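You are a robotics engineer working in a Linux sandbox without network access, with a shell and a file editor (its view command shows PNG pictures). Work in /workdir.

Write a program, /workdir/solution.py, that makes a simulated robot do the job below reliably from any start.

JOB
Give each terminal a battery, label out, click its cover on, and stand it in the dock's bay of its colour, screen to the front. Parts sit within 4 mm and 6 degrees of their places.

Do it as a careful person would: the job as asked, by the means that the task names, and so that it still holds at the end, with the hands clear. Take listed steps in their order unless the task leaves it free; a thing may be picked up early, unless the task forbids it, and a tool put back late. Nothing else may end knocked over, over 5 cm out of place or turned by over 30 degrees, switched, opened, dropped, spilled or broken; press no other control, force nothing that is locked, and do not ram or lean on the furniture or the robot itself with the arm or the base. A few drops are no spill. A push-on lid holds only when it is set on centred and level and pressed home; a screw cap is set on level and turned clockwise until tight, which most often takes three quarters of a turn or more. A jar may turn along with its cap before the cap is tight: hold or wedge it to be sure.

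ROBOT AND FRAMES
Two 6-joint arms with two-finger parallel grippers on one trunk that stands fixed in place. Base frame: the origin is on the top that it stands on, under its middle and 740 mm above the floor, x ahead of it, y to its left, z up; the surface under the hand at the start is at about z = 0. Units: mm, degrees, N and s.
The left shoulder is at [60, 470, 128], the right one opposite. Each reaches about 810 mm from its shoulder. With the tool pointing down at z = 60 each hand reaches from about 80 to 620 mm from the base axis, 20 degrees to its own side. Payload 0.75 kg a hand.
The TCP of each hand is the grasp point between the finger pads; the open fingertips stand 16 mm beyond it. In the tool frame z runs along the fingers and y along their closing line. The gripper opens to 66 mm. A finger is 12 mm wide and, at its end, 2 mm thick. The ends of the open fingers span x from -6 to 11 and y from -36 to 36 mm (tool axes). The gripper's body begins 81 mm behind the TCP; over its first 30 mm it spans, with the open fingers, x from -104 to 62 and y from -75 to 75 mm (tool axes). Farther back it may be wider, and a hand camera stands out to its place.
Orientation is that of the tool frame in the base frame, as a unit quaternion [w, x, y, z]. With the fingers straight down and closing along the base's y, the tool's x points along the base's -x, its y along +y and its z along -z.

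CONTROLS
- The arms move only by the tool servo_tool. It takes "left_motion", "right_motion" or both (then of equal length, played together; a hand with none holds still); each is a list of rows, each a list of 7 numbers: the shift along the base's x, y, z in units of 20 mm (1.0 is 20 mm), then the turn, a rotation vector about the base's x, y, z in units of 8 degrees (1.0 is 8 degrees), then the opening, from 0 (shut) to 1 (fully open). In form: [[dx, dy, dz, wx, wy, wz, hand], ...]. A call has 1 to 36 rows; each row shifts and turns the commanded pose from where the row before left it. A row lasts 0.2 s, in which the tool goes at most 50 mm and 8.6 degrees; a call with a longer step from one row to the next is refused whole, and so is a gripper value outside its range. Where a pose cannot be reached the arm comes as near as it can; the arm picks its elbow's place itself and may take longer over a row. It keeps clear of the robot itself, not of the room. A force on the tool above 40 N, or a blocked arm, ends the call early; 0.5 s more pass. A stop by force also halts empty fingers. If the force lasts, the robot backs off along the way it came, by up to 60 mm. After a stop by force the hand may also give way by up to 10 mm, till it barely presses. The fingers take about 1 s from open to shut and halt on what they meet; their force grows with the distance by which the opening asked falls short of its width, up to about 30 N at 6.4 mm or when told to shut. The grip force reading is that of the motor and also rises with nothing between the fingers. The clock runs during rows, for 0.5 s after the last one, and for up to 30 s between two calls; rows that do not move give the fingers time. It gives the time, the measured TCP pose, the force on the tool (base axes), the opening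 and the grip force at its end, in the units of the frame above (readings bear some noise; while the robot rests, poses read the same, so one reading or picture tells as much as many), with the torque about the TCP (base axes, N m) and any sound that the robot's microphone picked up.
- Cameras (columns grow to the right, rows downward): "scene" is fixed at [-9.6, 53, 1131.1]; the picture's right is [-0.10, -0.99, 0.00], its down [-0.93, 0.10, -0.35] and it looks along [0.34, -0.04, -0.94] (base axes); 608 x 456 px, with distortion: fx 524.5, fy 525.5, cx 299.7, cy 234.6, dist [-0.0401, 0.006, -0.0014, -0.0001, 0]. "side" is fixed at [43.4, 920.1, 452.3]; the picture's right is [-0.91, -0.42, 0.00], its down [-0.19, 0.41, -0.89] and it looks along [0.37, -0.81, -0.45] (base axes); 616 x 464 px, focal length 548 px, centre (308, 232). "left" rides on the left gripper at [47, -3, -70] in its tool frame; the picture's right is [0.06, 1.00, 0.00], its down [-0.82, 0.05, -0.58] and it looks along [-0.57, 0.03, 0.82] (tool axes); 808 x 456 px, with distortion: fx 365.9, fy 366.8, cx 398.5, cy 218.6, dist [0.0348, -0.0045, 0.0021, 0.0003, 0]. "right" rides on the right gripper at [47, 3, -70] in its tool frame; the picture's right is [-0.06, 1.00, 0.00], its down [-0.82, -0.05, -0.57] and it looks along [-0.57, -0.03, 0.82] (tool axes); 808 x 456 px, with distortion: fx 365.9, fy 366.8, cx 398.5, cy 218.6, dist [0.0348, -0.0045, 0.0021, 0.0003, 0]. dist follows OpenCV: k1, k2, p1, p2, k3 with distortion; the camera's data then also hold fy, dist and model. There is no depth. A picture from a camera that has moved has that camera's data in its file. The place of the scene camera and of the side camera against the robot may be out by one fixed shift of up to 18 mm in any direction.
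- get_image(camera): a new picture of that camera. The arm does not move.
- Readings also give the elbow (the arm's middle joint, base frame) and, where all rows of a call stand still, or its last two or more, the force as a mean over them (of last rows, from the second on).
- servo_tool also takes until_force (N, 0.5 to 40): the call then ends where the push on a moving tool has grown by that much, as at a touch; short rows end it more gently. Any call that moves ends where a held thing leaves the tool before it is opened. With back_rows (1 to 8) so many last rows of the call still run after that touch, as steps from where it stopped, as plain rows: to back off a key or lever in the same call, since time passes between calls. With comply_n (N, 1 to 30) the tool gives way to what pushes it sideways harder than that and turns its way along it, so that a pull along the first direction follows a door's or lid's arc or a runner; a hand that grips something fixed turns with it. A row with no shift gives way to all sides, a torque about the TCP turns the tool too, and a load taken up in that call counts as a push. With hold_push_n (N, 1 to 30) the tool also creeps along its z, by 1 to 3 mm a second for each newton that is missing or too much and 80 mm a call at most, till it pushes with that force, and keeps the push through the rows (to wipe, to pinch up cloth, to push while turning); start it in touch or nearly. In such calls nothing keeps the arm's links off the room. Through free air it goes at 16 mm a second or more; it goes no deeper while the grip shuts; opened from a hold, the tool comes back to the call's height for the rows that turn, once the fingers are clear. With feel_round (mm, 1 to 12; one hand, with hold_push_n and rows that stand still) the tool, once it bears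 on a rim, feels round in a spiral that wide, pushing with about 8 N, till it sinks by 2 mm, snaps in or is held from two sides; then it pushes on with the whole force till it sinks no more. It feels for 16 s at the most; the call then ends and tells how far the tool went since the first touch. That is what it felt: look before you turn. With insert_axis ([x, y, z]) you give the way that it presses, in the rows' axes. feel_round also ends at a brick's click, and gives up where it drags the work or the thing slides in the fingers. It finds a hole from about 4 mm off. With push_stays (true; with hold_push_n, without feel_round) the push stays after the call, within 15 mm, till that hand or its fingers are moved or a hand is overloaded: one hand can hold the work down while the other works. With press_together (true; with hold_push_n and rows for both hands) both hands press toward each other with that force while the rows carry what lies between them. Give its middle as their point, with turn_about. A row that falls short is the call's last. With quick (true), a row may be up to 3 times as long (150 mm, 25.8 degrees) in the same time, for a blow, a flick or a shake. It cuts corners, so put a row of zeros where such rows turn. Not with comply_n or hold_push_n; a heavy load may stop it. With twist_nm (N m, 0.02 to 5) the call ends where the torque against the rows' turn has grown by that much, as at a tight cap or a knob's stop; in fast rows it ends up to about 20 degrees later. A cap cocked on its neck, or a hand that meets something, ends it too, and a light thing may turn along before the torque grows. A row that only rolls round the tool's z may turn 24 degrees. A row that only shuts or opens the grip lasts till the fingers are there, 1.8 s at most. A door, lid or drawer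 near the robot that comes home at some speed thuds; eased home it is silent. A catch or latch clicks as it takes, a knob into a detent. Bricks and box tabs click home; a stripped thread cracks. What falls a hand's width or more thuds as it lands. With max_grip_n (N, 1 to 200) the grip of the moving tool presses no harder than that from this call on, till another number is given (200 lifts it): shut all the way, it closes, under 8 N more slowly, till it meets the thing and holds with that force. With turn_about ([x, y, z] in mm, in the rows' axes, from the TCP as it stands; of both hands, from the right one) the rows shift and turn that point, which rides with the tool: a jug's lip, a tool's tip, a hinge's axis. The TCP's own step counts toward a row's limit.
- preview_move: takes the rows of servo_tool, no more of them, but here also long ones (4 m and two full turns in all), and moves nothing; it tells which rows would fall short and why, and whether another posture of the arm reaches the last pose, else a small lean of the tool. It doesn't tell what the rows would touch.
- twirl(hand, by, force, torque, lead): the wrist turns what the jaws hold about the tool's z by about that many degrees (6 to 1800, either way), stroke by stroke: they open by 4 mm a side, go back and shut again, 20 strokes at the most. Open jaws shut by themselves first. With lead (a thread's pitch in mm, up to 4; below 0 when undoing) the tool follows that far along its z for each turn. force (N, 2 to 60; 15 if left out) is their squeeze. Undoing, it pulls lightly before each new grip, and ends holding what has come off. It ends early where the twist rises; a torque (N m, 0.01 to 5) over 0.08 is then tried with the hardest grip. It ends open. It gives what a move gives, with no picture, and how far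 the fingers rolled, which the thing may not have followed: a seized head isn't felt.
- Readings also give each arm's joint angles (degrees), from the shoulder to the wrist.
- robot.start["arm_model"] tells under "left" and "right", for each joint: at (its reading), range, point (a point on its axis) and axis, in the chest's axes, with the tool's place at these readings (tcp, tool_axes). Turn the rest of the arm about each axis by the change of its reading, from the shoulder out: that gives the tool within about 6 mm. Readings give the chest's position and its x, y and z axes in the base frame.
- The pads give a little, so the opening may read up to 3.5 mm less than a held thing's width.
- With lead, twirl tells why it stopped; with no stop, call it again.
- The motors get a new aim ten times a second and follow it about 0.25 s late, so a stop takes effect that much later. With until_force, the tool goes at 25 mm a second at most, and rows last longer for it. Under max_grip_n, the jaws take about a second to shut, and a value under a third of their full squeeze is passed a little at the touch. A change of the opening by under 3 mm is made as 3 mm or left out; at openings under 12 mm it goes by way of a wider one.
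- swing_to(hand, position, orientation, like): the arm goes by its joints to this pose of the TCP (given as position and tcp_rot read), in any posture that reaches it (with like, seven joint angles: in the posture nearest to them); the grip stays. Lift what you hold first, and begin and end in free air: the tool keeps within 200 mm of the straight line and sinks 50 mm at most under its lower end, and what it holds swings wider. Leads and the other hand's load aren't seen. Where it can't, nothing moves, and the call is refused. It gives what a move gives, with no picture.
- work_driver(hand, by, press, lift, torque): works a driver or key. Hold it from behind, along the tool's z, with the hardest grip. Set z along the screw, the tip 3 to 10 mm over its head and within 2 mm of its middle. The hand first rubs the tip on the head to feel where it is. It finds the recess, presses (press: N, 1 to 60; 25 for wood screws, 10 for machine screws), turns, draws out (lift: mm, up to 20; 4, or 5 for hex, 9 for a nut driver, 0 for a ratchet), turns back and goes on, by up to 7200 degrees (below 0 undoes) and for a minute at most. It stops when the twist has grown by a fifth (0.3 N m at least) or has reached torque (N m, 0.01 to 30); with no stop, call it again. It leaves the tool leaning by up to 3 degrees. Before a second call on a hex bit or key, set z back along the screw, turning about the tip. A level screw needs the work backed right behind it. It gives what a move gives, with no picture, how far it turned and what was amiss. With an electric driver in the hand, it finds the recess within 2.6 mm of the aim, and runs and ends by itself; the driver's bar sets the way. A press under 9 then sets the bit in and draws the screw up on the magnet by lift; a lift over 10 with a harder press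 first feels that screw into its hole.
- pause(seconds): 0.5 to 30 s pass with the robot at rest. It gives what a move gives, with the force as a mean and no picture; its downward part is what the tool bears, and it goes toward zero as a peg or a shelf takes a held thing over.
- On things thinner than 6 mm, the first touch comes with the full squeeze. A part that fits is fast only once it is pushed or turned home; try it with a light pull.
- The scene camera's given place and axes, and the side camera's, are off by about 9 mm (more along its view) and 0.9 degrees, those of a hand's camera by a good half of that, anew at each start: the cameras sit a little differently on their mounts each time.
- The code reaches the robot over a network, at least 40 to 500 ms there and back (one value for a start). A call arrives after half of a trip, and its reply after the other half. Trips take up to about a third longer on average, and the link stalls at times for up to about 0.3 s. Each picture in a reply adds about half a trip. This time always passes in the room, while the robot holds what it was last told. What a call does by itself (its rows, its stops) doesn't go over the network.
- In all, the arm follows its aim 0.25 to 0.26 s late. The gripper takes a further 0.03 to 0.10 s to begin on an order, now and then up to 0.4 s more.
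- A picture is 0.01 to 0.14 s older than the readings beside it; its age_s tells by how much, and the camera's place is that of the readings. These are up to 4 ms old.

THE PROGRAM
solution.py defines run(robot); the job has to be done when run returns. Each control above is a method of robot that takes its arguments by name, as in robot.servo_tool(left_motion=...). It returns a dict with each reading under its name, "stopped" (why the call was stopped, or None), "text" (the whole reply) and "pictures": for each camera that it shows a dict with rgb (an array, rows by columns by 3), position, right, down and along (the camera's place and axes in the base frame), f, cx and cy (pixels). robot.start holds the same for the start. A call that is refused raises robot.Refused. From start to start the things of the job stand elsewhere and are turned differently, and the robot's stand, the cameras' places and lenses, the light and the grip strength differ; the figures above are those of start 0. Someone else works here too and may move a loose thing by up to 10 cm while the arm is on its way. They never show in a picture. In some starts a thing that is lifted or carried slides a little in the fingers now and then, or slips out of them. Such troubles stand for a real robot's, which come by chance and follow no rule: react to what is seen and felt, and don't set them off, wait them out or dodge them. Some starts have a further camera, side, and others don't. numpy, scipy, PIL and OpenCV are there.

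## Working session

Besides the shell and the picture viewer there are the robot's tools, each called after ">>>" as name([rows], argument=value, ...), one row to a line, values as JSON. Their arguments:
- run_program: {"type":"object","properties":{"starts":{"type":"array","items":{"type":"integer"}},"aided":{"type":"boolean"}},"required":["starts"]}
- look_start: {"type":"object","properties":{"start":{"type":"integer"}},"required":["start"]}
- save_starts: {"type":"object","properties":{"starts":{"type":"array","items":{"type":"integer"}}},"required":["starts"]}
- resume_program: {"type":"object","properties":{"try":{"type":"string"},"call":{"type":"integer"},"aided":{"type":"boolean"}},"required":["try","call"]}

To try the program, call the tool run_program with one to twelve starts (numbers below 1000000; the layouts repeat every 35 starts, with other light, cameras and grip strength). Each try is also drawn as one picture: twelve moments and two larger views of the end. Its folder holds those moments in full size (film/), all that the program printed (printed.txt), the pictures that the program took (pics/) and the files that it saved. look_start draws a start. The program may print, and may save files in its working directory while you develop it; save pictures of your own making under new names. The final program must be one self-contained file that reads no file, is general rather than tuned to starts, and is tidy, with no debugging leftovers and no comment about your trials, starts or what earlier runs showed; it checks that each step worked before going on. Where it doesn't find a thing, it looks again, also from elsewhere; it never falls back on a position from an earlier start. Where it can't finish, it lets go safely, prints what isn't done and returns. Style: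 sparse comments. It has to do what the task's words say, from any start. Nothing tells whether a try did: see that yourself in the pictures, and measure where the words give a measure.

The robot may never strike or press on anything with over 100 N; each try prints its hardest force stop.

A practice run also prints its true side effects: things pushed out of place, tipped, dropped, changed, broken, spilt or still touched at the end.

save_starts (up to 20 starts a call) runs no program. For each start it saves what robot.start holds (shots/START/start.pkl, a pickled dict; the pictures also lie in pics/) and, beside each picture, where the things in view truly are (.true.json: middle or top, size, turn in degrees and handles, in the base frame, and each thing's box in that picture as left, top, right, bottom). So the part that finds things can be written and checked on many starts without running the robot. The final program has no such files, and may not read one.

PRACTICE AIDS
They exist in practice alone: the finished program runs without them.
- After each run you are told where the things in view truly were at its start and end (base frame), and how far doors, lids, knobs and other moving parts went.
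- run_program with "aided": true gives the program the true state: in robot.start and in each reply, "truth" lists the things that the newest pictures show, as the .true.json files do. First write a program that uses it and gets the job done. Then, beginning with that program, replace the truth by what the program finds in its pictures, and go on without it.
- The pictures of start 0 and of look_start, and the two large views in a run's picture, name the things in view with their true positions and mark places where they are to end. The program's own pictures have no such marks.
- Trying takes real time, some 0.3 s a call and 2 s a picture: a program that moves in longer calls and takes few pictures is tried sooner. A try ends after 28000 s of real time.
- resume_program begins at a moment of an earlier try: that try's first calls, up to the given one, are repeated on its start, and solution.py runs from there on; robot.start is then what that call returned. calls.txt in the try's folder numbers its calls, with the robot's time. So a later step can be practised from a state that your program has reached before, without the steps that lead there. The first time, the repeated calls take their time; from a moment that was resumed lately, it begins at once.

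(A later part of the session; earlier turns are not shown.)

```bash
cd /workdir; ls; wc -l solution.py; cat dev/final.py; ls bak
```

```text
bak
dev
pics
py
runs
shots
solution.py
src
start0
tmp
1679 solution.py
import re,ast,subprocess
subprocess.run(['/workdir/src/build.sh'])
s=''.join(l for l in open('/workdir/src/core.py') if not re.match(r'\s+log\(',l))
assert 'log(' not in s.replace('np.log(','')
ast.parse(s);open('/workdir/solution.py','w').write(s.rstrip()+'\n')
print(len(s.split('\n')),'lines; longest',max(map(len,s.split('\n'))))
t=ast.parse(s);names=re.findall(r'\w+',s)
defs=[n.name for n in ast.walk(t) if isinstance(n,(ast.FunctionDef,ast.ClassDef))]+[n.id for n in ast.walk(t) if isinstance(n,ast.Name) and isinstance(n.ctx,ast.Store)]+[n.attr for n in ast.walk(t) if isinstance(n,ast.Attribute) and isinstance(n.ctx,ast.Store)]
print('used once:',{d for d in defs if names.count(d)==1})
for f in ast.walk(t):
    if isinstance(f,ast.FunctionDef):
        st={n.id for n in ast.walk(f) if isinstance(n,ast.Name) and isinstance(n.ctx,ast.Store)}|{a.arg for a in f.args.args}
        ld={n.id for n in ast.walk(f) if isinstance(n,ast.Name) and isinstance(n.ctx,ast.Load)}
        if u:=st-ld-{'_','self'}: print('unused in',f.name,u)
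src_019
src_020
src_022
src_024
src_025
src_026
src_027
src_029
src_031
```

```bash
cd /workdir; sed -n 1,420p solution.py
```

```text
"""Gives each terminal a battery and a cover and stands it in the dock's bay of its colour.

The hand cameras fit edge models of the things; a Kalman filter turns these fits into
the things' poses and the arms' reading errors. Units: mm, degrees, N.
"""
from collections import namedtuple
from itertools import product

import cv2
import numpy as np
from scipy.signal import fftconvolve
from scipy.spatial.transform import Rotation

RAD = np.pi / 180
X, Y, Z = np.eye(3)
norm = np.linalg.norm


# ---------------------------------------------------------------- geometry

def pose(shift=(0, 0, 0), turn=(0, 0, 0)):
    T = np.eye(4)
    T[:3, :3] = cv2.Rodrigues(np.asarray(turn, float) * RAD)[0]
    T[:3, 3] = shift
    return T


def frame(x, y, z, origin=(0, 0, 0)):
    return np.r_[np.c_[x, y, z, origin], [[0, 0, 0, 1.0]]]


def rotvec(R):
    return Rotation.from_matrix(R).as_rotvec() / RAD


def twist(T):
    return np.r_[T[:3, 3], rotvec(T[:3, :3])]


def inverse(T):
    return frame(*T[:3, :3], -T[:3, 3] @ T[:3, :3])


def apply(T, points):
    return np.asarray(points, float) @ T[:3, :3].T + T[:3, 3]


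def adjoint(T):
    """Maps a twist in the frame T to the same twist in the base frame."""
    A = np.zeros((6, 6))
    A[:3, :3] = A[3:, 3:] = T[:3, :3]
    A[:3, 3:] = np.cross(T[:3, 3], T[:3, :3].T).T * RAD
    return A


def raised(T, height):
    return pose(height * Z) @ T


def above(T, height):
    """T shifted along its most upright axis."""
    up = T[:3, np.abs(T[2, :3]).argmax()]
    return pose(height * np.sign(up[2]) * up) @ T


def flattened(T):
    return pose(T[:3, 3] * [1, 1, 0], np.arctan2(T[1, 0], T[0, 0]) / RAD * Z)


def unit(v):
    return v / np.maximum(norm(v, axis=-1, keepdims=True), 1e-9)


def dot(a, b):
    return (a * b).sum(-1)


def angle(a, b):
    return np.arccos(np.clip(dot(unit(a), unit(b)), -1, 1)) / RAD


def box_points(low, high, step):
    return np.array(list(product(*(np.linspace(a, b, int((b - a) // step) + 2) for a, b in zip(low, high)))))


class Boxes:
    """A set of oriented boxes, each given as (pose, low corner, high corner)."""

    def __init__(self, boxes):
        self.inverse = np.linalg.inv([T for T, _, _ in boxes])
        self.low = np.array([low for _, low, _ in boxes], float)[:, None]
        self.high = np.array([high for _, _, high in boxes], float)[:, None]

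    def local(self, points):
        return points @ self.inverse[:, :3, :3].transpose(0, 2, 1) + self.inverse[:, None, :3, 3]

    def distances(self, points):
        p = self.local(points)
        d = np.maximum(self.low - p, p - self.high)
        return norm(np.maximum(d, 0), axis=2) + np.minimum(d.max(2), 0)

    def distance(self, points):
        return self.distances(points).min(0)

    def hide(self, eye, points, margin):
        start = self.local(eye[None])
        ray = self.local(points) - start
        ray[np.abs(ray) < 1e-9] = 1e-9
        a, b = (self.low - margin - start) / ray, (self.high + margin - start) / ray
        enter, leave = np.minimum(a, b).max(2), np.maximum(a, b).min(2)
        return ((enter < leave) & (enter < 1) & (enter > 0)).any(0)


# ---------------------------------------------------------------- kinematics

SIDES = {'left': 1, 'right': -1}
LINKS = (((0, 0, 0), Z), ((0, 0, 0), Y), ((59.55, 0, 300), Y), ((300, 0, 0), X), ((0, 0, 0), Y), ((0, 0, 0), X))
JOINT_ZERO = np.array([0, 0, 90, 0, 0, 0])
JOINT_LOW = np.array([-171, -100, 29, -171, 12, -171])
JOINT_HIGH = np.array([171, 66, 173, 171, 123, 171])
FLANGE = frame(-Z, Y, X, 199.8 * X)
DOWN = frame(-X, Y, -Z)


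def shoulder(side):
    return np.array([60, 470 * side, 128.0])


def chain(origin, joints):
    """The frames of the six joints, then that of the tool."""
    frames = [pose(origin)]
    for (shift, axis), q in zip(LINKS, joints - JOINT_ZERO):
        frames.append(frames[-1] @ pose(shift, axis * q))
    return frames[1:] + [frames[-1] @ FLANGE]


def forward(origin, joints):
    return chain(origin, joints)[-1]


def solve(origin, T):
    """The joints for a tool pose, with the elbow up and the wrist bent."""
    R, wrist = np.split((T @ inverse(FLANGE))[:3], [3], axis=1)
    x, y, z = wrist[:, 0] - origin
    upper, fore, reach = np.hypot(59.55, 300), 300, norm([x, y, z])
    rise = np.arctan2(z, np.hypot(x, y))
    at_shoulder = np.arccos(np.clip((upper**2 + reach**2 - fore**2) / (2 * upper * reach), -1, 1))
    at_wrist = np.arccos(np.clip((fore**2 + reach**2 - upper**2) / (2 * fore * reach), -1, 1))
    waist, slope = np.arctan2(y, x) / RAD, (at_wrist - rise) / RAD
    lean = 90 - (rise + at_shoulder + np.arctan2(59.55, 300)) / RAD
    M = (pose(turn=waist * Z) @ pose(turn=slope * Y))[:3, :3].T @ R
    bend = np.array([np.arctan2(M[1, 0], -M[2, 0]), np.arccos(np.clip(M[0, 0], -1, 1)), np.arctan2(M[0, 1], M[0, 2])])
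    return np.r_[waist, lean, slope + 90 - lean, bend / RAD]


def over_table(side, azimuth, radius, height, pitch=0, roll=0):
    """A tool pose round the shoulder; azimuth counts toward the middle, pitch leans the fingers outward."""
    ring = pose(shoulder(side) * [1, 1, 0], -side * azimuth * Z) @ pose((radius, 0, height))
    return ring @ pose(turn=side * roll * Z) @ pose(turn=-pitch * Y) @ DOWN


# ---------------------------------------------------------------- models

COLOURS = ('red', 'yellow', 'green', 'blue')
FEATURES = COLOURS + ('vivid', 'dark', 'band')

# An edge is either the outline between two faces or a mark that shows while both face the camera.
# Its feature falls in the direction `out`; `steep` is how squarely the first face has to be seen.
Edge = namedtuple('Edge', 'start end face1 face2 out feature radius mark steep', defaults=(0, True, -1))
# Rectangles (x, y, half width, half length) that a feature fills between two heights.
Blob = namedtuple('Blob', 'feature low high rects yaws ways', defaults=(range(0, 180, 10), (0, 180)))


def box_edges(low, high, feature, radius=0):
    corner = {-1: np.add(low, radius), 1: np.subtract(high, radius)}
    edges = []
    for (a, b, c), i, j in product(((X, Y, Z), (Y, X, Z), (Z, X, Y)), (-1, 1), (-1, 1)):
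        base = corner[i] * b + corner[j] * c
        edges.append(Edge(base + corner[-1] * a, base + corner[1] * a, i * b, j * c, i * b + j * c,
                          feature, radius, False))
    return edges


def outline(points, z, feature, face=Z, hole=False, steep=0.25):
    """A flat mark with its corners given anticlockwise."""
    points = [np.r_[p, z] for p in points]
    return [Edge(a, b, face, face, unit(np.cross(b - a, Z)) * (-1 if hole else 1), feature, steep=steep)
            for a, b in zip(points, points[1:] + points[:1])]


def shortened(edge):
    inset = 0.18 * (edge.end - edge.start)
    return edge._replace(start=edge.start + inset, end=edge.end - inset)


def rectangle(x0, x1, y0, y1):
    return [(x0, y0), (x1, y0), (x1, y1), (x0, y1)]


class Shape:
    """Solid boxes, and points along the edges that show in a picture."""

    def __init__(self, solids, edges, blob=None, step=3):
        self.solids, self.blob = solids, blob
        self.surface = np.vstack([box_points(low, high, 25) for low, high in solids])
        self.body = Boxes([(pose(), *solid) for solid in solids])
        rows = []
        for e in edges:
            span = np.subtract(e.end, e.start)
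            count = int(np.clip(norm(span) // step, 1, 24))
            rows += [(e.start + span * (i + 1) / (count + 1), span / count, e.face1, e.face2, e.out,
                      FEATURES.index(e.feature), e.radius, e.mark, e.steep) for i in range(count)]
        (self.points, self.along, self.face1, self.face2, self.out,
         self.feature, self.radius, self.mark, self.steep) = map(np.array, zip(*rows))
        self.margin = np.minimum(self.body.distances(self.points) - 0.5, 1.5)[..., None]

    def seen_from(self, eye):
        """The indices of the edge points that show, their places and their outward directions."""
        ray = unit(eye - self.points)
        a, b = dot(self.face1, ray), dot(self.face2, ray)
        shows = np.flatnonzero(np.where(self.mark, np.minimum(a, b) > 0, a * b < 0) & (a > self.steep))
        if len(self.solids) > 1:
            shows = shows[~self.body.hide(eye, self.points[shows], self.margin[:, shows])]
        out = unit(np.cross(self.along[shows], ray[shows]))
        out *= np.sign(dot(out, self.out[shows]))[:, None]
        return shows, self.points[shows] + out * self.radius[shows, None], out

    def lying(self, roll):
        """The pose on the table's origin when rolled about its length."""
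        x, _, z = apply(pose(turn=roll * Y), self.surface).T
        return pose((-(x.min() + x.max()) / 2, 0, -z.min()), roll * Y)


# Origins lie under the middle of a thing as it lies at first; y points to its top end.
BATTERY_SEAT = pose((0, 12, 9))
COVER_SEAT = pose((0, 12, 21))
BATTERY_BOX = ((-18, -28, 0), (18, 28, 18))
COVER_BOX = ((-22.85, -33.35, 0), (22.85, 33.35, 11.6))
TERMINAL_BOX = ((-27.9, -67.7, 0), (27.9, 67.7, 21))
BAYS = (135, 45, -45, -135)
BAY_RIM, BAY_FLOOR = 54.5, 24


def label_edges(seat):
    y, z = seat[1:3, 3]
    return (outline(rectangle(-15.85, 15.85, y + 12.9, y + 24.8), z + 18, 'green')
            + outline(rectangle(-11.35, 10.15, y - 17.8, y - 9.2), z + 18, 'dark')[1:])


def terminal_shape(colour, stage):
    """A terminal that is empty (stage 0), has its battery (1) or has its cover too (2)."""
    ring = [(12 + 4.45 * np.cos(a * RAD), 57 + 4.45 * np.sin(a * RAD)) for a in range(0, 360, 40)]
    # In a flat view the screen hides the coloured rim behind it.
    edges = [e._replace(steep=-0.7) if e.face2[2] < 0 else e for e in box_edges(*TERMINAL_BOX, colour, 1.5)]
    edges += outline(ring, 21, colour, hole=True)
    edges += outline(rectangle(-12.9, 12.9, -24.05, -16.85), 0, 'yellow', face=-Z, steep=0.68)
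    solids = [TERMINAL_BOX]
    if stage == 0:
        for e in outline(rectangle(-19, 19, -17, 41), 21, colour, hole=True, steep=0.55):
            edges.append(shortened(e)._replace(face2=e.out + 0.3 * Z, out=e.out + Z, mark=False))
        for e in outline(rectangle(-16.6, 16.6, -14.9, 38.2), 9, colour, hole=True, steep=0.55):
            edges.append(shortened(e)._replace(face2=e.out + 0.1 * Z))
    if stage == 1:
        solids.append(apply(BATTERY_SEAT, BATTERY_BOX))
        edges += label_edges(BATTERY_SEAT)
    if stage == 2:
        solids.append(apply(COVER_SEAT, COVER_BOX))
        edges += box_edges(*solids[-1], 'dark', 0.5)
    return Shape(solids, edges, Blob(colour, 0, 21, [(0, 0, 28, 68)]))


def dock_shape():
    """Its origin lies on the table under the middle of the row of bays; x points away from the front."""
    body = ((-50, -185, 0), (34, 185, BAY_FLOOR))
    edges = [e for y in BAYS for e in outline(rectangle(-40.15, -21.85, y - 26.1, y + 26.1), BAY_FLOOR - 0.2, 'vivid')]
    sockets = [((-17, y - 34.75, 0), (17, y + 34.75, BAY_RIM)) for y in BAYS]
    patches = Blob('vivid', BAY_FLOOR, BAY_FLOOR, [(-31, y, 9, 26) for y in BAYS], range(-45, 46, 3), [0])
    return Shape([body] + sockets, edges, patches)


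def finger_shape(gap):
    edges = []
    for s in (1, -1):
        outer, base, tip, inner, root = np.array(
            [(8.46, 2.77, 15), (16.55, 19.7, -25), (8.3, 0, 16.2), (-1.5, 0, 16.2), (-18.07, 4.45, -30)]
        ) * [1, s, 1] + s * gap / 2 * Y
        for a, b, out in ((outer, base, X + Z), (tip, inner, Z - s * Y), (inner, root, -X - s * Y)):
            edges.append(Edge(a, b, X - Z, X - Z, out, 'dark'))
    return Shape([((0, 0, 0), (0, 0, 0))], edges, step=1.5)


CONTACT_EDGES = [e for x in (-6, 0, 6) for e in outline(rectangle(x - 1.5, x + 1.5, -4, 4), 0, 'yellow', face=-Z)]
CONTACTS = Blob('yellow', 18, 18, [(0, 0, 7.5, 4)], ways=[0])
BATTERY = Shape([BATTERY_BOX], label_edges(pose()) + CONTACT_EDGES, Blob('band', 18, 18, [(0, 19, 16, 6)]), step=1.5)
COVER = Shape([COVER_BOX], box_edges(*COVER_BOX, 'dark', 0.5), Blob('dark', 0, 12, [(0, 0, 23, 33)], ways=[0]))

# The pole between the arms and the arms' feet.
FIXTURES = [(pose(), (-45, -45, 0), (45, 45, 40)), (pose(), (-45, -25, 0), (25, 25, 1200))]
for foot in (pose(shoulder(side) * [1, 1, 0]) for side in SIDES.values()):
    FIXTURES += [(foot, (-200, -50, 0), (0, 50, 45)), (foot, (-38, -38, 0), (38, 38, 170))]
    FIXTURES += [(foot @ pose(turn=yaw * Z), (-r, -0.41 * r, 0), (r, 0.41 * r, height))
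                 for r, height in ((102, 12), (62, 80)) for yaw in (0, 45, 90, 135)]
# Whatever stands behind the dock on its left, in the dock's frame: a board that leans back.
BACKDROP = (pose((40, 0, 0), 27 * Y), (0, 40, 0), (150, 680, 305))
# The gripper without its fingers, in the tool frame.
GRIPPER = (((-104, -75, -111), (62, 75, -81)), ((-104, -45, -170), (45, 45, -111)),
           ((30, -24, -105), (78, 24, -60)), ((-25, -25, -230), (25, 25, -170)))


# ---------------------------------------------------------------- pictures

TABLE = ((-110, -640), (690, 640))
# A fit: the twist from the expected pose, its covariance, the share of the visible edges that were found
# and the share of the edges that were visible.
Fit = namedtuple('Fit', 'shift covariance quality visible')


def feature_map(rgb, feature):
    """About 1 where a white-balanced picture shows the feature and 0 on the table."""
    r, g, b = rgb[..., 0], rgb[..., 1], rgb[..., 2]
    value = np.maximum(np.maximum(r, g), b) + 12
    if feature == 'dark':
        tint = np.maximum(0.8 * (value - 12) - np.minimum(np.minimum(r, g), b), 0)
        return -np.log((value + 3 * tint) / 150) / 0.7
    if feature == 'vivid':
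        return np.max([feature_map(rgb, colour) for colour in COLOURS], 0)
    if feature == 'red':
        excess = r - np.maximum(g, b) - 0.6 * np.abs(g - b)
    elif feature == 'yellow':
        excess = np.minimum(r, 1.1 * g) - b - 0.5 * np.abs(0.85 * r - g)
    elif feature == 'green':
        excess = 1.5 * (g - np.maximum(r, b))
    elif feature == 'band':
        excess = 1.3 * (g - r) - 3 * np.maximum(b - g, 0)
    else:
        excess = 1.3 * (b - np.maximum(r, g))
    return np.clip((excess / value - 0.1) / 0.2, 0, 1)


def table_colour(rgb):
    pixels = rgb[::4, ::4].reshape(-1, 3).astype(float)
    value = pixels.max(1)
    plain = (value >= np.percentile(value, 55)) & (pixels.min(1) > 0.68 * value) & (value < 250)
    return np.median(pixels[plain], 0) if plain.any() else np.full(3, 150.0)


class View:
    """One picture of a hand camera."""

    def __init__(self, picture, white):
        self.rgb = cv2.GaussianBlur(picture['rgb'] * np.float32(150 / white), (0, 0), 0.7)
        self.focal = np.array([picture['f'], picture.get('fy', picture['f'])])
        self.centre = np.array([picture['cx'], picture['cy']])
        self.distortion = np.array(picture.get('dist', np.zeros(5)), float)
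        self.clear = np.ones(self.rgb.shape[:2], np.float32)

    def project(self, points):
        """Pixels of points given in the camera's frame."""
        depth = np.maximum(points[..., 2], 1e-3)
        x, y = np.clip(points[..., 0] / depth, -3, 3), np.clip(points[..., 1] / depth, -3, 3)
        r = np.minimum(x * x + y * y, 3)
        k1, k2, p1, p2, k3 = self.distortion
        scale = 1 + r * (k1 + r * (k2 + r * k3))
        return np.stack([x * scale + 2 * p1 * x * y + p2 * (r + 2 * x * x),
                         y * scale + 2 * p2 * x * y + p1 * (r + 2 * y * y)], -1) * self.focal + self.centre

    @staticmethod
    def sample(image, pixels):
        return cv2.remap(image, pixels.astype(np.float32), None, cv2.INTER_LINEAR)

    def mask_fingers(self, tool, gap):
        """Rules out the pixels that the fingers cover; tool is the tool's pose in the camera's frame."""
        covered = np.zeros(self.clear.shape, np.uint8)
        for s in (1, -1):
            corners = np.array([(-33, 6, -60), (-18, 4.4, -30), (-1.5, 0, 16.2), (8.3, 0, 16.2), (8.5, 2.8, 15),
                                (17, 20, -25), (24, 60, -28), (24, 150, -28), (-33, 150, -60)])
            pixels = self.project(apply(tool, (corners + gap / 2 * Y) * [1, s, 1]))
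            cv2.fillPoly(covered, [pixels.round().astype(np.int32)], 1)
        self.clear = np.float32(cv2.dilate(covered, np.ones((9, 9))) == 0)

    def gradient(self, M, points, normals):
        """How far each point moves along its normal, in pixels, for a twist of the pose M."""
        p = apply(M, points)
        g = normals * self.focal / p[:, 2:]
        g = np.c_[g, -dot(g, p[:, :2]) / p[:, 2]] @ M[:3, :3]
        return np.c_[g, np.cross(points, g) * RAD]

    def edge_points(self, shape, M, occluders):
        """The shape's edge points that should show: indices, places, pixels, normals, steps along the edge."""
        index, points, out = shape.seen_from(inverse(M)[:3, 3])
        p = apply(M, points)
        pixels = self.project(p)
        along = (self.project(apply(M, points + 0.01 * shape.along[index])) - pixels) * 100
        normals = unit(along[:, ::-1] * [1, -1])
        normals *= np.sign(dot(self.project(apply(M, points + 0.1 * out)) - pixels, normals))[:, None]
        shows = p[:, 2] > 25
        if len(p):
            around = pixels[:, None] + np.array([-3, 0, 3])[:, None] * normals[:, None]
            shows &= self.sample(self.clear, around).min(1) > 0.99
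        if occluders and shows.any():
            shows[shows] = ~occluders.hide(np.zeros(3), p[shows], 1)
        return index[shows], points[shows], pixels[shows], normals[shows], along[shows]

    def find_edges(self, features, pixels, normals, along, reach):
        """Searches along the normals for a fall of the features; gives its offsets and its contrast."""
        steps = np.arange(-reach - 4, reach + 5)
        line = pixels[:, None] + steps[:, None] * normals[:, None]
        spread = unit(along) * np.minimum(norm(along, axis=1, keepdims=True), 8)
        rgb = np.mean([self.sample(self.rgb, line + k * spread[:, None]) for k in (-0.4, -0.2, 0, 0.2, 0.4)], 0)
        level = np.zeros(line.shape[:2])
        for feature in set(features):
            level[features == feature] = feature_map(rgb[features == feature], FEATURES[feature])
        clear = self.sample(self.clear, line) > 0.99
        contrast = np.clip(level[:, 2:-6] - level[:, 6:-2], 0, 1.2) * (clear[:, 2:-6] & clear[:, 6:-2])
        best = (contrast * (1 - 0.4 * (steps[4:-4] / (reach + 1))**2)).argmax(1)
        rows = np.arange(len(best))
        slope = dot(rgb[:, :-1] - rgb[:, 1:], (rgb[rows, best + 2] - rgb[rows, best + 6])[:, None])
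        weight = np.maximum(slope[rows[:, None], best[:, None] + np.arange(2, 6)], 0)**2 + 1e-6
        return best - reach + weight @ np.arange(-1.5, 2) / weight.sum(1), contrast[rows, best]
```

```bash
cd /workdir; cp -r src bak/src_032; ./py dev/final.py; md5sum solution.py; cp solution.py bak/solution_032.py
```

```text
1682 lines; longest 120
used once: set()
4e983f01f48a9ec53b78083abc91b9d7  solution.py
```

>>> run_program(starts=[124,125,126,127,128,129,130,131,132,133,134,135])

```text
start 124: the program ran to its end; ended at 672 s after 526 calls; force stops 0; side effects: none; picture: runs/032_start124/film.png
truly, at the start (base frame, mm): red terminal middle [339.0, 231.0, 11.0], turned 93.0 degrees; battery pack middle [379.0, -33.0, 9.0], turned 2.0 degrees; yellow terminal middle [335.0, 474.0, 11.0], turned -67.0 degrees; battery pack middle [296.0, 5.0, 9.0], turned 66.0 degrees; green terminal middle [355.0, 99.0, 11.0], turned 82.0 degrees; battery pack middle [224.0, -250.0, 9.0], turned 135.0 degrees; blue terminal middle [387.0, 375.0, 11.0], turned 89.0 degrees; battery pack middle [233.0, -164.0, 9.0], turned -167.0 degrees; battery cover middle [355.0, -144.0, 6.0], turned -109.0 degrees; battery cover middle [413.0, -266.0, 6.0], turned -79.0 degrees; battery cover middle [497.0, -367.0, 6.0], turned -83.0 degrees; battery cover middle [341.0, -426.0, 6.0], turned 141.0 degrees; terminal leaflet middle [631.0, 337.0, 133.0], turned -89.0 degrees
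truly, at the end (base frame, mm): red terminal middle [495.0, 123.0, 92.0], turned 90.0 degrees; battery pack middle [503.0, 34.0, 103.0], turned 90.0 degrees; yellow terminal middle [495.0, 34.0, 92.0], turned 90.0 degrees; battery pack middle [503.0, -56.0, 103.0], turned 90.0 degrees; green terminal middle [496.0, -56.0, 92.0], turned 90.0 degrees; battery pack middle [505.0, -147.0, 103.0], turned 90.0 degrees; blue terminal middle [495.0, -147.0, 92.0], turned 90.0 degrees; battery pack middle [502.0, 123.0, 103.0], turned 90.0 degrees; battery cover middle [512.0, -56.0, 104.0], turned -90.0 degrees; battery cover middle [511.0, 123.0, 104.0], turned -90.0 degrees; battery cover middle [511.0, -147.0, 104.0], turned -90.0 degrees; battery cover middle [512.0, 34.0, 104.0], turned 90.0 degrees; terminal leaflet middle [631.0, 337.0, 133.0], turned -89.0 degrees
the battery does not go on the green terminal

start 125: the program ran to its end; ended at 759 s after 536 calls; force stops 0; side effects: none; picture: runs/032_start125/film.png
truly, at the start (base frame, mm): red terminal middle [312.0, 253.0, 11.0], turned -91.0 degrees; battery pack middle [158.0, -125.0, 9.0], turned 16.0 degrees; yellow terminal middle [262.0, 501.0, 11.0], turned -95.0 degrees; battery pack middle [433.0, -351.0, 9.0], turned 71.0 degrees; green terminal middle [266.0, 117.0, 11.0], turned -135.0 degrees; battery pack middle [308.0, -27.0, 9.0], turned 79.0 degrees; blue terminal middle [382.0, 354.0, 11.0], turned 62.0 degrees; battery pack middle [169.0, -231.0, 9.0], turned 62.0 degrees; battery cover middle [287.0, -106.0, 6.0], turned -115.0 degrees; battery cover middle [267.0, -204.0, 6.0], turned -85.0 degrees; battery cover middle [358.0, -234.0, 6.0], turned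 -27.0 degrees; battery cover middle [207.0, -401.0, 6.0], turned -135.0 degrees; terminal leaflet middle [581.0, 388.0, 133.0], turned -91.0 degrees
truly, at the end (base frame, mm): red terminal middle [445.0, 173.0, 92.0], turned 90.0 degrees; battery pack middle [453.0, 172.0, 103.0], turned 90.0 degrees; yellow terminal middle [445.0, 84.0, 92.0], turned 90.0 degrees; battery pack middle [455.0, 84.0, 103.0], turned 90.0 degrees; green terminal middle [445.0, -7.0, 92.0], turned 90.0 degrees; battery pack middle [452.0, -7.0, 103.0], turned 90.0 degrees; blue terminal middle [445.0, -97.0, 92.0], turned 90.0 degrees; battery pack middle [455.0, -96.0, 103.0], turned 91.0 degrees; battery cover middle [461.0, -7.0, 104.0], turned -90.0 degrees; battery cover middle [461.0, -97.0, 104.0], turned -90.0 degrees; battery cover middle [462.0, 172.0, 104.0], turned -90.0 degrees; battery cover middle [461.0, 84.0, 104.0], turned -90.0 degrees; terminal leaflet middle [581.0, 388.0, 133.0], turned -91.0 degrees

start 126: the program ran to its end; ended at 978 s after 681 calls; force stops 0; side effects: none; picture: runs/032_start126/film.png
truly, at the start (base frame, mm): red terminal middle [330.0, 288.0, 11.0], turned 91.0 degrees; battery pack middle [260.0, 65.0, 9.0], turned 101.0 degrees; yellow terminal middle [398.0, 537.0, 11.0], turned -177.0 degrees; battery pack middle [347.0, 70.0, 9.0], turned 55.0 degrees; green terminal middle [325.0, 191.0, 11.0], turned -64.0 degrees; battery pack middle [254.0, -69.0, 9.0], turned -60.0 degrees; blue terminal middle [423.0, 404.0, 11.0], turned 88.0 degrees; battery pack middle [248.0, -454.0, 9.0], turned 153.0 degrees; battery cover middle [358.0, -87.0, 6.0], turned -165.0 degrees; battery cover middle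 [296.0, -176.0, 6.0], turned -94.0 degrees; battery cover middle [360.0, -271.0, 6.0], turned -66.0 degrees; battery cover middle [515.0, -292.0, 6.0], turned -59.0 degrees; terminal leaflet middle [629.0, 408.0, 133.0], turned -90.0 degrees
truly, at the end (base frame, mm): red terminal middle [496.0, 174.0, 92.0], turned 90.0 degrees; battery pack middle [505.0, -98.0, 103.0], turned 90.0 degrees; yellow terminal middle [495.0, 83.0, 92.0], turned 90.0 degrees; battery pack middle [502.0, -8.0, 103.0], turned 90.0 degrees; green terminal middle [494.0, -8.0, 92.0], turned 90.0 degrees; battery pack middle [503.0, 174.0, 103.0], turned 90.0 degrees; blue terminal middle [495.0, -97.0, 92.0], turned 90.0 degrees; battery pack middle [505.0, 83.0, 103.0], turned 90.0 degrees; battery cover middle [511.0, -8.0, 104.0], turned -90.0 degrees; battery cover middle [512.0, 174.0, 104.0], turned -90.0 degrees; battery cover middle [512.0, 83.0, 104.0], turned -90.0 degrees; battery cover middle [512.0, -97.0, 104.0], turned -90.0 degrees; terminal leaflet middle [629.0, 408.0, 133.0], turned -90.0 degrees
the red terminal is not where it was
the cover does not go on the yellow terminal

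start 127: the program ran to its end; ended at 811 s after 500 calls; force stops 0; side effects: none; picture: runs/032_start127/film.png
truly, at the start (base frame, mm): red terminal middle [162.0, 194.0, 11.0], turned 90.0 degrees; battery pack middle [-36.0, -258.0, 9.0], turned -10.0 degrees; yellow terminal middle [248.0, 404.0, 11.0], turned 84.0 degrees; battery pack middle [174.0, -108.0, 9.0], turned -113.0 degrees; green terminal middle [210.0, 98.0, 11.0], turned 88.0 degrees; battery pack middle [9.0, -137.0, 9.0], turned 14.0 degrees; blue terminal middle [154.0, 297.0, 11.0], turned 72.0 degrees; battery pack middle [440.0, -390.0, 9.0], turned -59.0 degrees; battery cover middle [228.0, -195.0, 6.0], turned -74.0 degrees; battery cover middle [116.0, -250.0, 6.0], turned -102.0 degrees; battery cover middle [253.0, -399.0, 6.0], turned -79.0 degrees; battery cover middle [139.0, -350.0, 6.0], turned -124.0 degrees; terminal leaflet middle [482.0, 263.0, 133.0], turned -91.0 degrees
truly, at the end (base frame, mm): red terminal middle [345.0, 73.0, 92.0], turned 90.0 degrees; battery pack middle [352.0, -16.0, 103.0], turned 90.0 degrees; yellow terminal middle [345.0, -16.0, 92.0], turned 90.0 degrees; battery pack middle [352.0, -106.0, 103.0], turned 91.0 degrees; green terminal middle [345.0, -106.0, 92.0], turned 91.0 degrees; battery pack middle [355.0, -198.0, 103.0], turned 90.0 degrees; blue terminal middle [345.0, -198.0, 92.0], turned 90.0 degrees; battery pack middle [353.0, 74.0, 103.0], turned 90.0 degrees; battery cover middle [362.0, -106.0, 104.0], turned -89.0 degrees; battery cover middle [362.0, 73.0, 104.0], turned -90.0 degrees; battery cover middle [361.0, -198.0, 104.0], turned -90.0 degrees; battery cover middle [361.0,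 -16.0, 104.0], turned -90.0 degrees; terminal leaflet middle [482.0, 263.0, 133.0], turned -91.0 degrees; steel roller middle [305.0, 725.0, 24.0], turned -90.0 degrees; steel roller middle [305.0, 769.0, 24.0], turned -90.0 degrees

start 128: the program ran to its end; ended at 754 s after 550 calls; force stops 0; side effects: none; picture: runs/032_start128/film.png
truly, at the start (base frame, mm): red terminal middle [312.0, 162.0, 11.0], turned 176.0 degrees; battery pack middle [290.0, -46.0, 9.0], turned 101.0 degrees; yellow terminal middle [389.0, 425.0, 11.0], turned 128.0 degrees; battery pack middle [284.0, -418.0, 9.0], turned 105.0 degrees; green terminal middle [390.0, -5.0, 11.0], turned 2.0 degrees; battery pack middle [269.0, -289.0, 9.0], turned -27.0 degrees; blue terminal middle [296.0, 293.0, 11.0], turned 99.0 degrees; battery pack middle [198.0, -201.0, 9.0], turned -79.0 degrees; battery cover middle [334.0, -142.0, 6.0], turned -75.0 degrees; battery cover middle [410.0, -257.0, 6.0], turned -104.0 degrees; battery cover middle [522.0, -382.0, 6.0], turned -69.0 degrees; battery cover middle [462.0, -520.0, 6.0], turned -145.0 degrees; terminal leaflet middle [633.0, 275.0, 133.0], turned -89.0 degrees
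truly, at the end (base frame, mm): red terminal middle [495.0, 73.0, 92.0], turned 90.0 degrees; battery pack middle [502.0, -107.0, 103.0], turned 90.0 degrees; yellow terminal middle [495.0, -16.0, 92.0], turned 90.0 degrees; battery pack middle [502.0, -16.0, 103.0], turned 90.0 degrees; green terminal middle [494.0, -107.0, 92.0], turned 90.0 degrees; battery pack middle [503.0, 73.0, 103.0], turned 90.0 degrees; blue terminal middle [495.0, -197.0, 92.0], turned 90.0 degrees; battery pack middle [505.0, -198.0, 103.0], turned 90.0 degrees; battery cover middle [511.0, -107.0, 104.0], turned -90.0 degrees; battery cover middle [512.0, 73.0, 104.0], turned -90.0 degrees; battery cover middle [511.0, -197.0, 104.0], turned -90.0 degrees; battery cover middle [511.0, -16.0, 104.0], turned -90.0 degrees; terminal leaflet middle [633.0, 275.0, 133.0], turned -89.0 degrees; steel roller middle [455.0, 725.0, 24.0], turned -90.0 degrees
the right arm was stopped
the right arm was stopped

start 129: the program ran to its end; ended at 872 s after 509 calls; force stops 0; side effects: none; picture: runs/032_start129/film.png
truly, at the start (base frame, mm): red terminal middle [336.0, 284.0, 11.0], turned 90.0 degrees; battery pack middle [213.0, -343.0, 9.0], turned 31.0 degrees; yellow terminal middle [368.0, 538.0, 11.0], turned 62.0 degrees; battery pack middle [182.0, 23.0, 9.0], turned -144.0 degrees; green terminal middle [294.0, 164.0, 11.0], turned -77.0 degrees; battery pack middle [530.0, -324.0, 9.0], turned -177.0 degrees; blue terminal middle [369.0, 397.0, 11.0], turned 63.0 degrees; battery pack middle [367.0, -464.0, 9.0], turned 106.0 degrees; battery cover middle [371.0, -61.0, 6.0], turned 104.0 degrees; battery cover middle [268.0, -152.0, 6.0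], turned -90.0 degrees; battery cover middle [310.0, -234.0, 6.0], turned 142.0 degrees; battery cover middle [452.0, -274.0, 6.0], turned -128.0 degrees; terminal leaflet middle [620.0, 389.0, 133.0], turned -86.0 degrees
truly, at the end (base frame, mm): red terminal middle [495.0, 172.0, 92.0], turned 90.0 degrees; battery pack middle [506.0, -97.0, 103.0], turned 90.0 degrees; yellow terminal middle [495.0, 83.0, 92.0], turned 90.0 degrees; battery pack middle [502.0, -7.0, 103.0], turned 90.0 degrees; green terminal middle [494.0, -7.0, 92.0], turned 90.0 degrees; battery pack middle [503.0, 173.0, 103.0], turned 90.0 degrees; blue terminal middle [496.0, -96.0, 92.0], turned 90.0 degrees; battery pack middle [505.0, 84.0, 103.0], turned 90.0 degrees; battery cover middle [511.0, -7.0, 104.0], turned 90.0 degrees; battery cover middle [512.0, 172.0, 104.0], turned -90.0 degrees; battery cover middle [511.0, 83.0, 104.0], turned 90.0 degrees; battery cover middle [512.0, -96.0, 104.0], turned -90.0 degrees; terminal leaflet middle [620.0, 389.0, 133.0], turned -86.0 degrees
the blue terminal is not where it was

start 130: the program ran to its end; ended at 719 s after 519 calls; force stops 0; side effects: none; picture: runs/032_start130/film.png
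truly, at the start (base frame, mm): red terminal middle [301.0, 272.0, 11.0], turned 107.0 degrees; battery pack middle [470.0, -222.0, 9.0], turned 164.0 degrees; yellow terminal middle [213.0, 534.0, 11.0], turned 67.0 degrees; battery pack middle [302.0, -302.0, 9.0], turned -132.0 degrees; green terminal middle [255.0, 58.0, 11.0], turned -124.0 degrees; battery pack middle [217.0, -256.0, 9.0], turned 142.0 degrees; blue terminal middle [286.0, 385.0, 11.0], turned 78.0 degrees; battery pack middle [103.0, -54.0, 9.0], turned 154.0 degrees; battery cover middle [358.0, -104.0, 6.0], turned -130.0 degrees; battery cover middle [324.0, -212.0, 6.0], turned 99.0 degrees; battery cover middle [468.0, -321.0, 6.0], turned -107.0 degrees; battery cover middle [438.0, -409.0, 6.0], turned 84.0 degrees; terminal leaflet middle [637.0, 402.0, 133.0], turned -89.0 degrees
truly, at the end (base frame, mm): red terminal middle [495.0, 174.0, 92.0], turned 90.0 degrees; battery pack middle [503.0, -8.0, 103.0], turned 90.0 degrees; yellow terminal middle [495.0, 84.0, 92.0], turned 90.0 degrees; battery pack middle [503.0, 174.0, 103.0], turned 90.0 degrees; green terminal middle [496.0, -7.0, 92.0], turned 90.0 degrees; blue terminal middle [495.0, -98.0, 92.0], turned 90.0 degrees; battery pack middle [505.0, -98.0, 103.0], turned 90.0 degrees; battery cover middle [512.0, -7.0, 104.0], turned -90.0 degrees; battery cover middle [512.0, 174.0, 104.0], turned 90.0 degrees; battery cover middle [511.0, -98.0, 104.0], turned -90.0 degrees; battery cover middle [511.0, 84.0, 104.0], turned 90.0 degrees; terminal leaflet middle [637.0, 402.0, 133.0], turned -89.0 degrees
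the left arm was stopped
the right arm was stopped

start 131: the program ran to its end; ended at 658 s after 461 calls; force stops 0; side effects: none; picture: runs/032_start131/film.png
truly, at the start (base frame, mm): red terminal middle [350.0, 237.0, 11.0], turned 98.0 degrees; battery pack middle [356.0, -55.0, 9.0], turned -2.0 degrees; yellow terminal middle [317.0, 490.0, 11.0], turned 54.0 degrees; battery pack middle [233.0, -126.0, 9.0], turned -63.0 degrees; green terminal middle [310.0, 111.0, 11.0], turned 126.0 degrees; battery pack middle [118.0, -206.0, 9.0], turned 108.0 degrees; blue terminal middle [331.0, 375.0, 11.0], turned 84.0 degrees; battery pack middle [210.0, -371.0, 9.0], turned -126.0 degrees; battery cover middle [334.0, -151.0, 6.0], turned -156.0 degrees; battery cover middle [397.0, -248.0, 6.0], turned 16.0 degrees; battery cover middle [470.0, -367.0, 6.0], turned -59.0 degrees; battery cover middle [407.0, -498.0, 6.0], turned 20.0 degrees; terminal leaflet middle [625.0, 362.0, 133.0], turned -89.0 degrees
truly, at the end (base frame, mm): red terminal middle [495.0, 124.0, 92.0], turned 90.0 degrees; battery pack middle [502.0, -57.0, 103.0], turned 90.0 degrees; yellow terminal middle [494.0, 32.0, 92.0], turned 90.0 degrees; battery pack middle [502.0, 124.0, 103.0], turned 90.0 degrees; green terminal middle [495.0, -57.0, 92.0], turned 90.0 degrees; battery pack middle [505.0, -147.0, 103.0], turned 90.0 degrees; blue terminal middle [494.0, -148.0, 92.0], turned 90.0 degrees; battery pack middle [502.0, 32.0, 103.0], turned 90.0 degrees; battery cover middle [511.0, -57.0, 104.0], turned -90.0 degrees; battery cover middle [511.0, 124.0, 104.0], turned 90.0 degrees; battery cover middle [511.0, -148.0, 104.0], turned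 -90.0 degrees; battery cover middle [511.0, 32.0, 104.0], turned 90.0 degrees; terminal leaflet middle [625.0, 362.0, 133.0], turned -89.0 degrees
the cover is not where it was

start 132: the program ran to its end; ended at 786 s after 584 calls; force stops 0; side effects: none; picture: runs/032_start132/film.png
truly, at the start (base frame, mm): red terminal middle [331.0, 241.0, 11.0], turned 82.0 degrees; battery pack middle [418.0, 88.0, 9.0], turned 178.0 degrees; yellow terminal middle [307.0, 451.0, 11.0], turned -68.0 degrees; battery pack middle [304.0, -324.0, 9.0], turned -45.0 degrees; green terminal middle [267.0, 62.0, 11.0], turned 96.0 degrees; battery pack middle [238.0, -64.0, 9.0], turned 118.0 degrees; blue terminal middle [291.0, 337.0, 11.0], turned 97.0 degrees; battery pack middle [291.0, -208.0, 9.0], turned -121.0 degrees; battery cover middle [405.0, -119.0, 6.0], turned 170.0 degrees; battery cover middle [404.0, -213.0, 6.0], turned -119.0 degrees; battery cover middle [396.0, -320.0, 6.0], turned -114.0 degrees; battery cover middle [509.0, -417.0, 6.0], turned -52.0 degrees; terminal leaflet middle [602.0, 327.0, 133.0], turned -80.0 degrees
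truly, at the end (base frame, mm): red terminal middle [495.0, 124.0, 92.0], turned 90.0 degrees; battery pack middle [502.0, 33.0, 103.0], turned 90.0 degrees; yellow terminal middle [495.0, 32.0, 92.0], turned 90.0 degrees; battery pack middle [504.0, -146.0, 103.0], turned 90.0 degrees; green terminal middle [495.0, -57.0, 92.0], turned 90.0 degrees; battery pack middle [502.0, -57.0, 103.0], turned 90.0 degrees; blue terminal middle [495.0, -146.0, 92.0], turned 90.0 degrees; battery pack middle [502.0, 124.0, 103.0], turned 90.0 degrees; battery cover middle [511.0, -57.0, 104.0], turned 90.0 degrees; battery cover middle [512.0, 124.0, 104.0], turned -90.0 degrees; battery cover middle [511.0, -146.0, 104.0], turned -90.0 degrees; battery cover middle [511.0, 32.0, 104.0], turned -90.0 degrees; terminal leaflet middle [602.0, 327.0, 133.0], turned -80.0 degrees

start 133: the program ran to its end; ended at 1063 s after 754 calls; force stops 0; side effects: none; picture: runs/032_start133/film.png
truly, at the start (base frame, mm): red terminal middle [267.0, 289.0, 11.0], turned 85.0 degrees; battery pack middle [190.0, 32.0, 9.0], turned 98.0 degrees; yellow terminal middle [286.0, 560.0, 11.0], turned 104.0 degrees; battery pack middle [262.0, -249.0, 9.0], turned -86.0 degrees; green terminal middle [347.0, 141.0, 11.0], turned 80.0 degrees; battery pack middle [287.0, -50.0, 9.0], turned -26.0 degrees; blue terminal middle [388.0, 422.0, 11.0], turned -178.0 degrees; battery pack middle [166.0, -124.0, 9.0], turned -79.0 degrees; battery cover middle [390.0, -11.0, 6.0], turned 97.0 degrees; battery cover middle [332.0, -147.0, 6.0], turned -27.0 degrees; battery cover middle [445.0, -249.0, 6.0], turned 24.0 degrees; battery cover middle [409.0, -410.0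, 6.0], turned 128.0 degrees; terminal leaflet middle [621.0, 386.0, 133.0], turned -86.0 degrees
truly, at the end (base frame, mm): red terminal middle [496.0, 172.0, 92.0], turned 90.0 degrees; battery pack middle [503.0, 172.0, 103.0], turned 90.0 degrees; yellow terminal middle [495.0, 82.0, 92.0], turned 90.0 degrees; battery pack middle [505.0, 83.0, 103.0], turned 90.0 degrees; green terminal middle [495.0, -7.0, 92.0], turned 90.0 degrees; battery pack middle [503.0, -7.0, 103.0], turned 90.0 degrees; blue terminal middle [494.0, -97.0, 92.0], turned 90.0 degrees; battery pack middle [505.0, -97.0, 103.0], turned 90.0 degrees; battery cover middle [512.0, -7.0, 104.0], turned 90.0 degrees; battery cover middle [512.0, 172.0, 104.0], turned -90.0 degrees; battery cover middle [511.0, -96.0, 104.0], turned 90.0 degrees; battery cover middle [511.0, 82.0, 104.0], turned 90.0 degrees; terminal leaflet middle [621.0, 386.0, 133.0], turned -86.0 degrees
the left arm does not settle
the left arm does not settle

start 134: the program ran to its end; ended at 640 s after 514 calls; force stops 0; side effects: none; picture: runs/032_start134/film.png
truly, at the start (base frame, mm): red terminal middle [317.0, 241.0, 11.0], turned 79.0 degrees; battery pack middle [291.0, -183.0, 9.0], turned 171.0 degrees; yellow terminal middle [214.0, 430.0, 11.0], turned -1.0 degrees; battery pack middle [364.0, -44.0, 9.0], turned 88.0 degrees; green terminal middle [305.0, 88.0, 11.0], turned 87.0 degrees; battery pack middle [155.0, -185.0, 9.0], turned 113.0 degrees; blue terminal middle [432.0, 387.0, 11.0], turned 101.0 degrees; battery pack middle [239.0, -387.0, 9.0], turned 116.0 degrees; battery cover middle [383.0, -133.0, 6.0], turned 141.0 degrees; battery cover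 middle [419.0, -248.0, 6.0], turned -113.0 degrees; battery cover middle [268.0, -312.0, 6.0], turned -105.0 degrees; battery cover middle [358.0, -432.0, 6.0], turned 6.0 degrees; terminal leaflet middle [629.0, 328.0, 133.0], turned -88.0 degrees
truly, at the end (base frame, mm): red terminal middle [494.0, 123.0, 92.0], turned 91.0 degrees; battery pack middle [502.0, 123.0, 103.0], turned 91.0 degrees; yellow terminal middle [494.0, 34.0, 92.0], turned 90.0 degrees; battery pack middle [502.0, -58.0, 103.0], turned 90.0 degrees; green terminal middle [495.0, -58.0, 92.0], turned 90.0 degrees; battery pack middle [502.0, 34.0, 103.0], turned 90.0 degrees; blue terminal middle [495.0, -147.0, 92.0], turned 90.0 degrees; battery pack middle [505.0, -147.0, 103.0], turned 90.0 degrees; battery cover middle [511.0, -58.0, 104.0], turned 90.0 degrees; battery cover middle [511.0, 123.0, 104.0], turned -89.0 degrees; battery cover middle [511.0, 34.0, 104.0], turned -90.0 degrees; battery cover middle [512.0, -147.0, 104.0], turned 90.0 degrees; terminal leaflet middle [629.0, 328.0, 133.0], turned -88.0 degrees

start 135: the program ran to its end; ended at 780 s after 529 calls; force stops 0; side effects: none; picture: runs/032_start135/film.png
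truly, at the start (base frame, mm): red terminal middle [360.0, 222.0, 11.0], turned 85.0 degrees; battery pack middle [381.0, -92.0, 9.0], turned 138.0 degrees; yellow terminal middle [208.0, 338.0, 11.0], turned 169.0 degrees; battery pack middle [191.0, -158.0, 9.0], turned -122.0 degrees; green terminal middle [312.0, 0.0, 11.0], turned -104.0 degrees; battery pack middle [304.0, -135.0, 9.0], turned -98.0 degrees; blue terminal middle [345.0, 347.0, 11.0], turned 117.0 degrees; battery pack middle [257.0, -386.0, 9.0], turned -114.0 degrees; battery cover middle [406.0, -169.0, 6.0], turned -86.0 degrees; battery cover middle [326.0, -250.0, 6.0], turned -102.0 degrees; battery cover middle [464.0, -371.0, 6.0], turned -53.0 degrees; battery cover middle [337.0, -463.0, 6.0], turned -3.0 degrees; terminal leaflet middle [627.0, 312.0, 133.0], turned -87.0 degrees
truly, at the end (base frame, mm): red terminal middle [495.0, 124.0, 92.0], turned 90.0 degrees; battery pack middle [503.0, -56.0, 103.0], turned 90.0 degrees; yellow terminal middle [495.0, 33.0, 92.0], turned 90.0 degrees; battery pack middle [503.0, 33.0, 103.0], turned 90.0 degrees; green terminal middle [495.0, -57.0, 92.0], turned 90.0 degrees; battery pack middle [502.0, 124.0, 103.0], turned 90.0 degrees; blue terminal middle [496.0, -147.0, 92.0], turned 90.0 degrees; battery pack middle [506.0, -148.0, 103.0], turned 90.0 degrees; battery cover middle [512.0, -57.0, 104.0], turned -90.0 degrees; battery cover middle [512.0, 124.0, 104.0], turned -90.0 degrees; battery cover middle [512.0, 33.0, 104.0], turned -90.0 degrees; battery cover middle [512.0, -147.0, 104.0], turned 90.0 degrees; terminal leaflet middle [627.0, 312.0, 133.0], turned -87.0 degrees
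the battery has moved
the left arm was stopped
the right arm was stopped
```

```bash
cd /workdir; ls runs/032_start130 runs/032_start130/film; ls runs/032_start130/pics | wc -l; cat runs/032_start130/printed.txt; head -5 runs/032_start130/calls.txt | cut -c1-300; grep -n -i "stop" runs/032_start1{28,30,35}/calls.txt | cut -c1-260 | head -60
```

```text
runs/032_start130:
calls.txt
film
film.png
pics
printed.txt
solution.py

runs/032_start130/film:
00_0s.png
01_24s.png
02_67s.png
03_95s.png
04_120s.png
05_169s.png
06_217s.png
07_309s.png
08_385s.png
09_478s.png
10_658s.png
11_719s.png
420
the left arm was stopped
the right arm was stopped
1 2.7 s servo_tool
2 5.5 s servo_tool
3 7.3 s servo_tool
4 7.5 s get_image
5 12.6 s servo_tool
```

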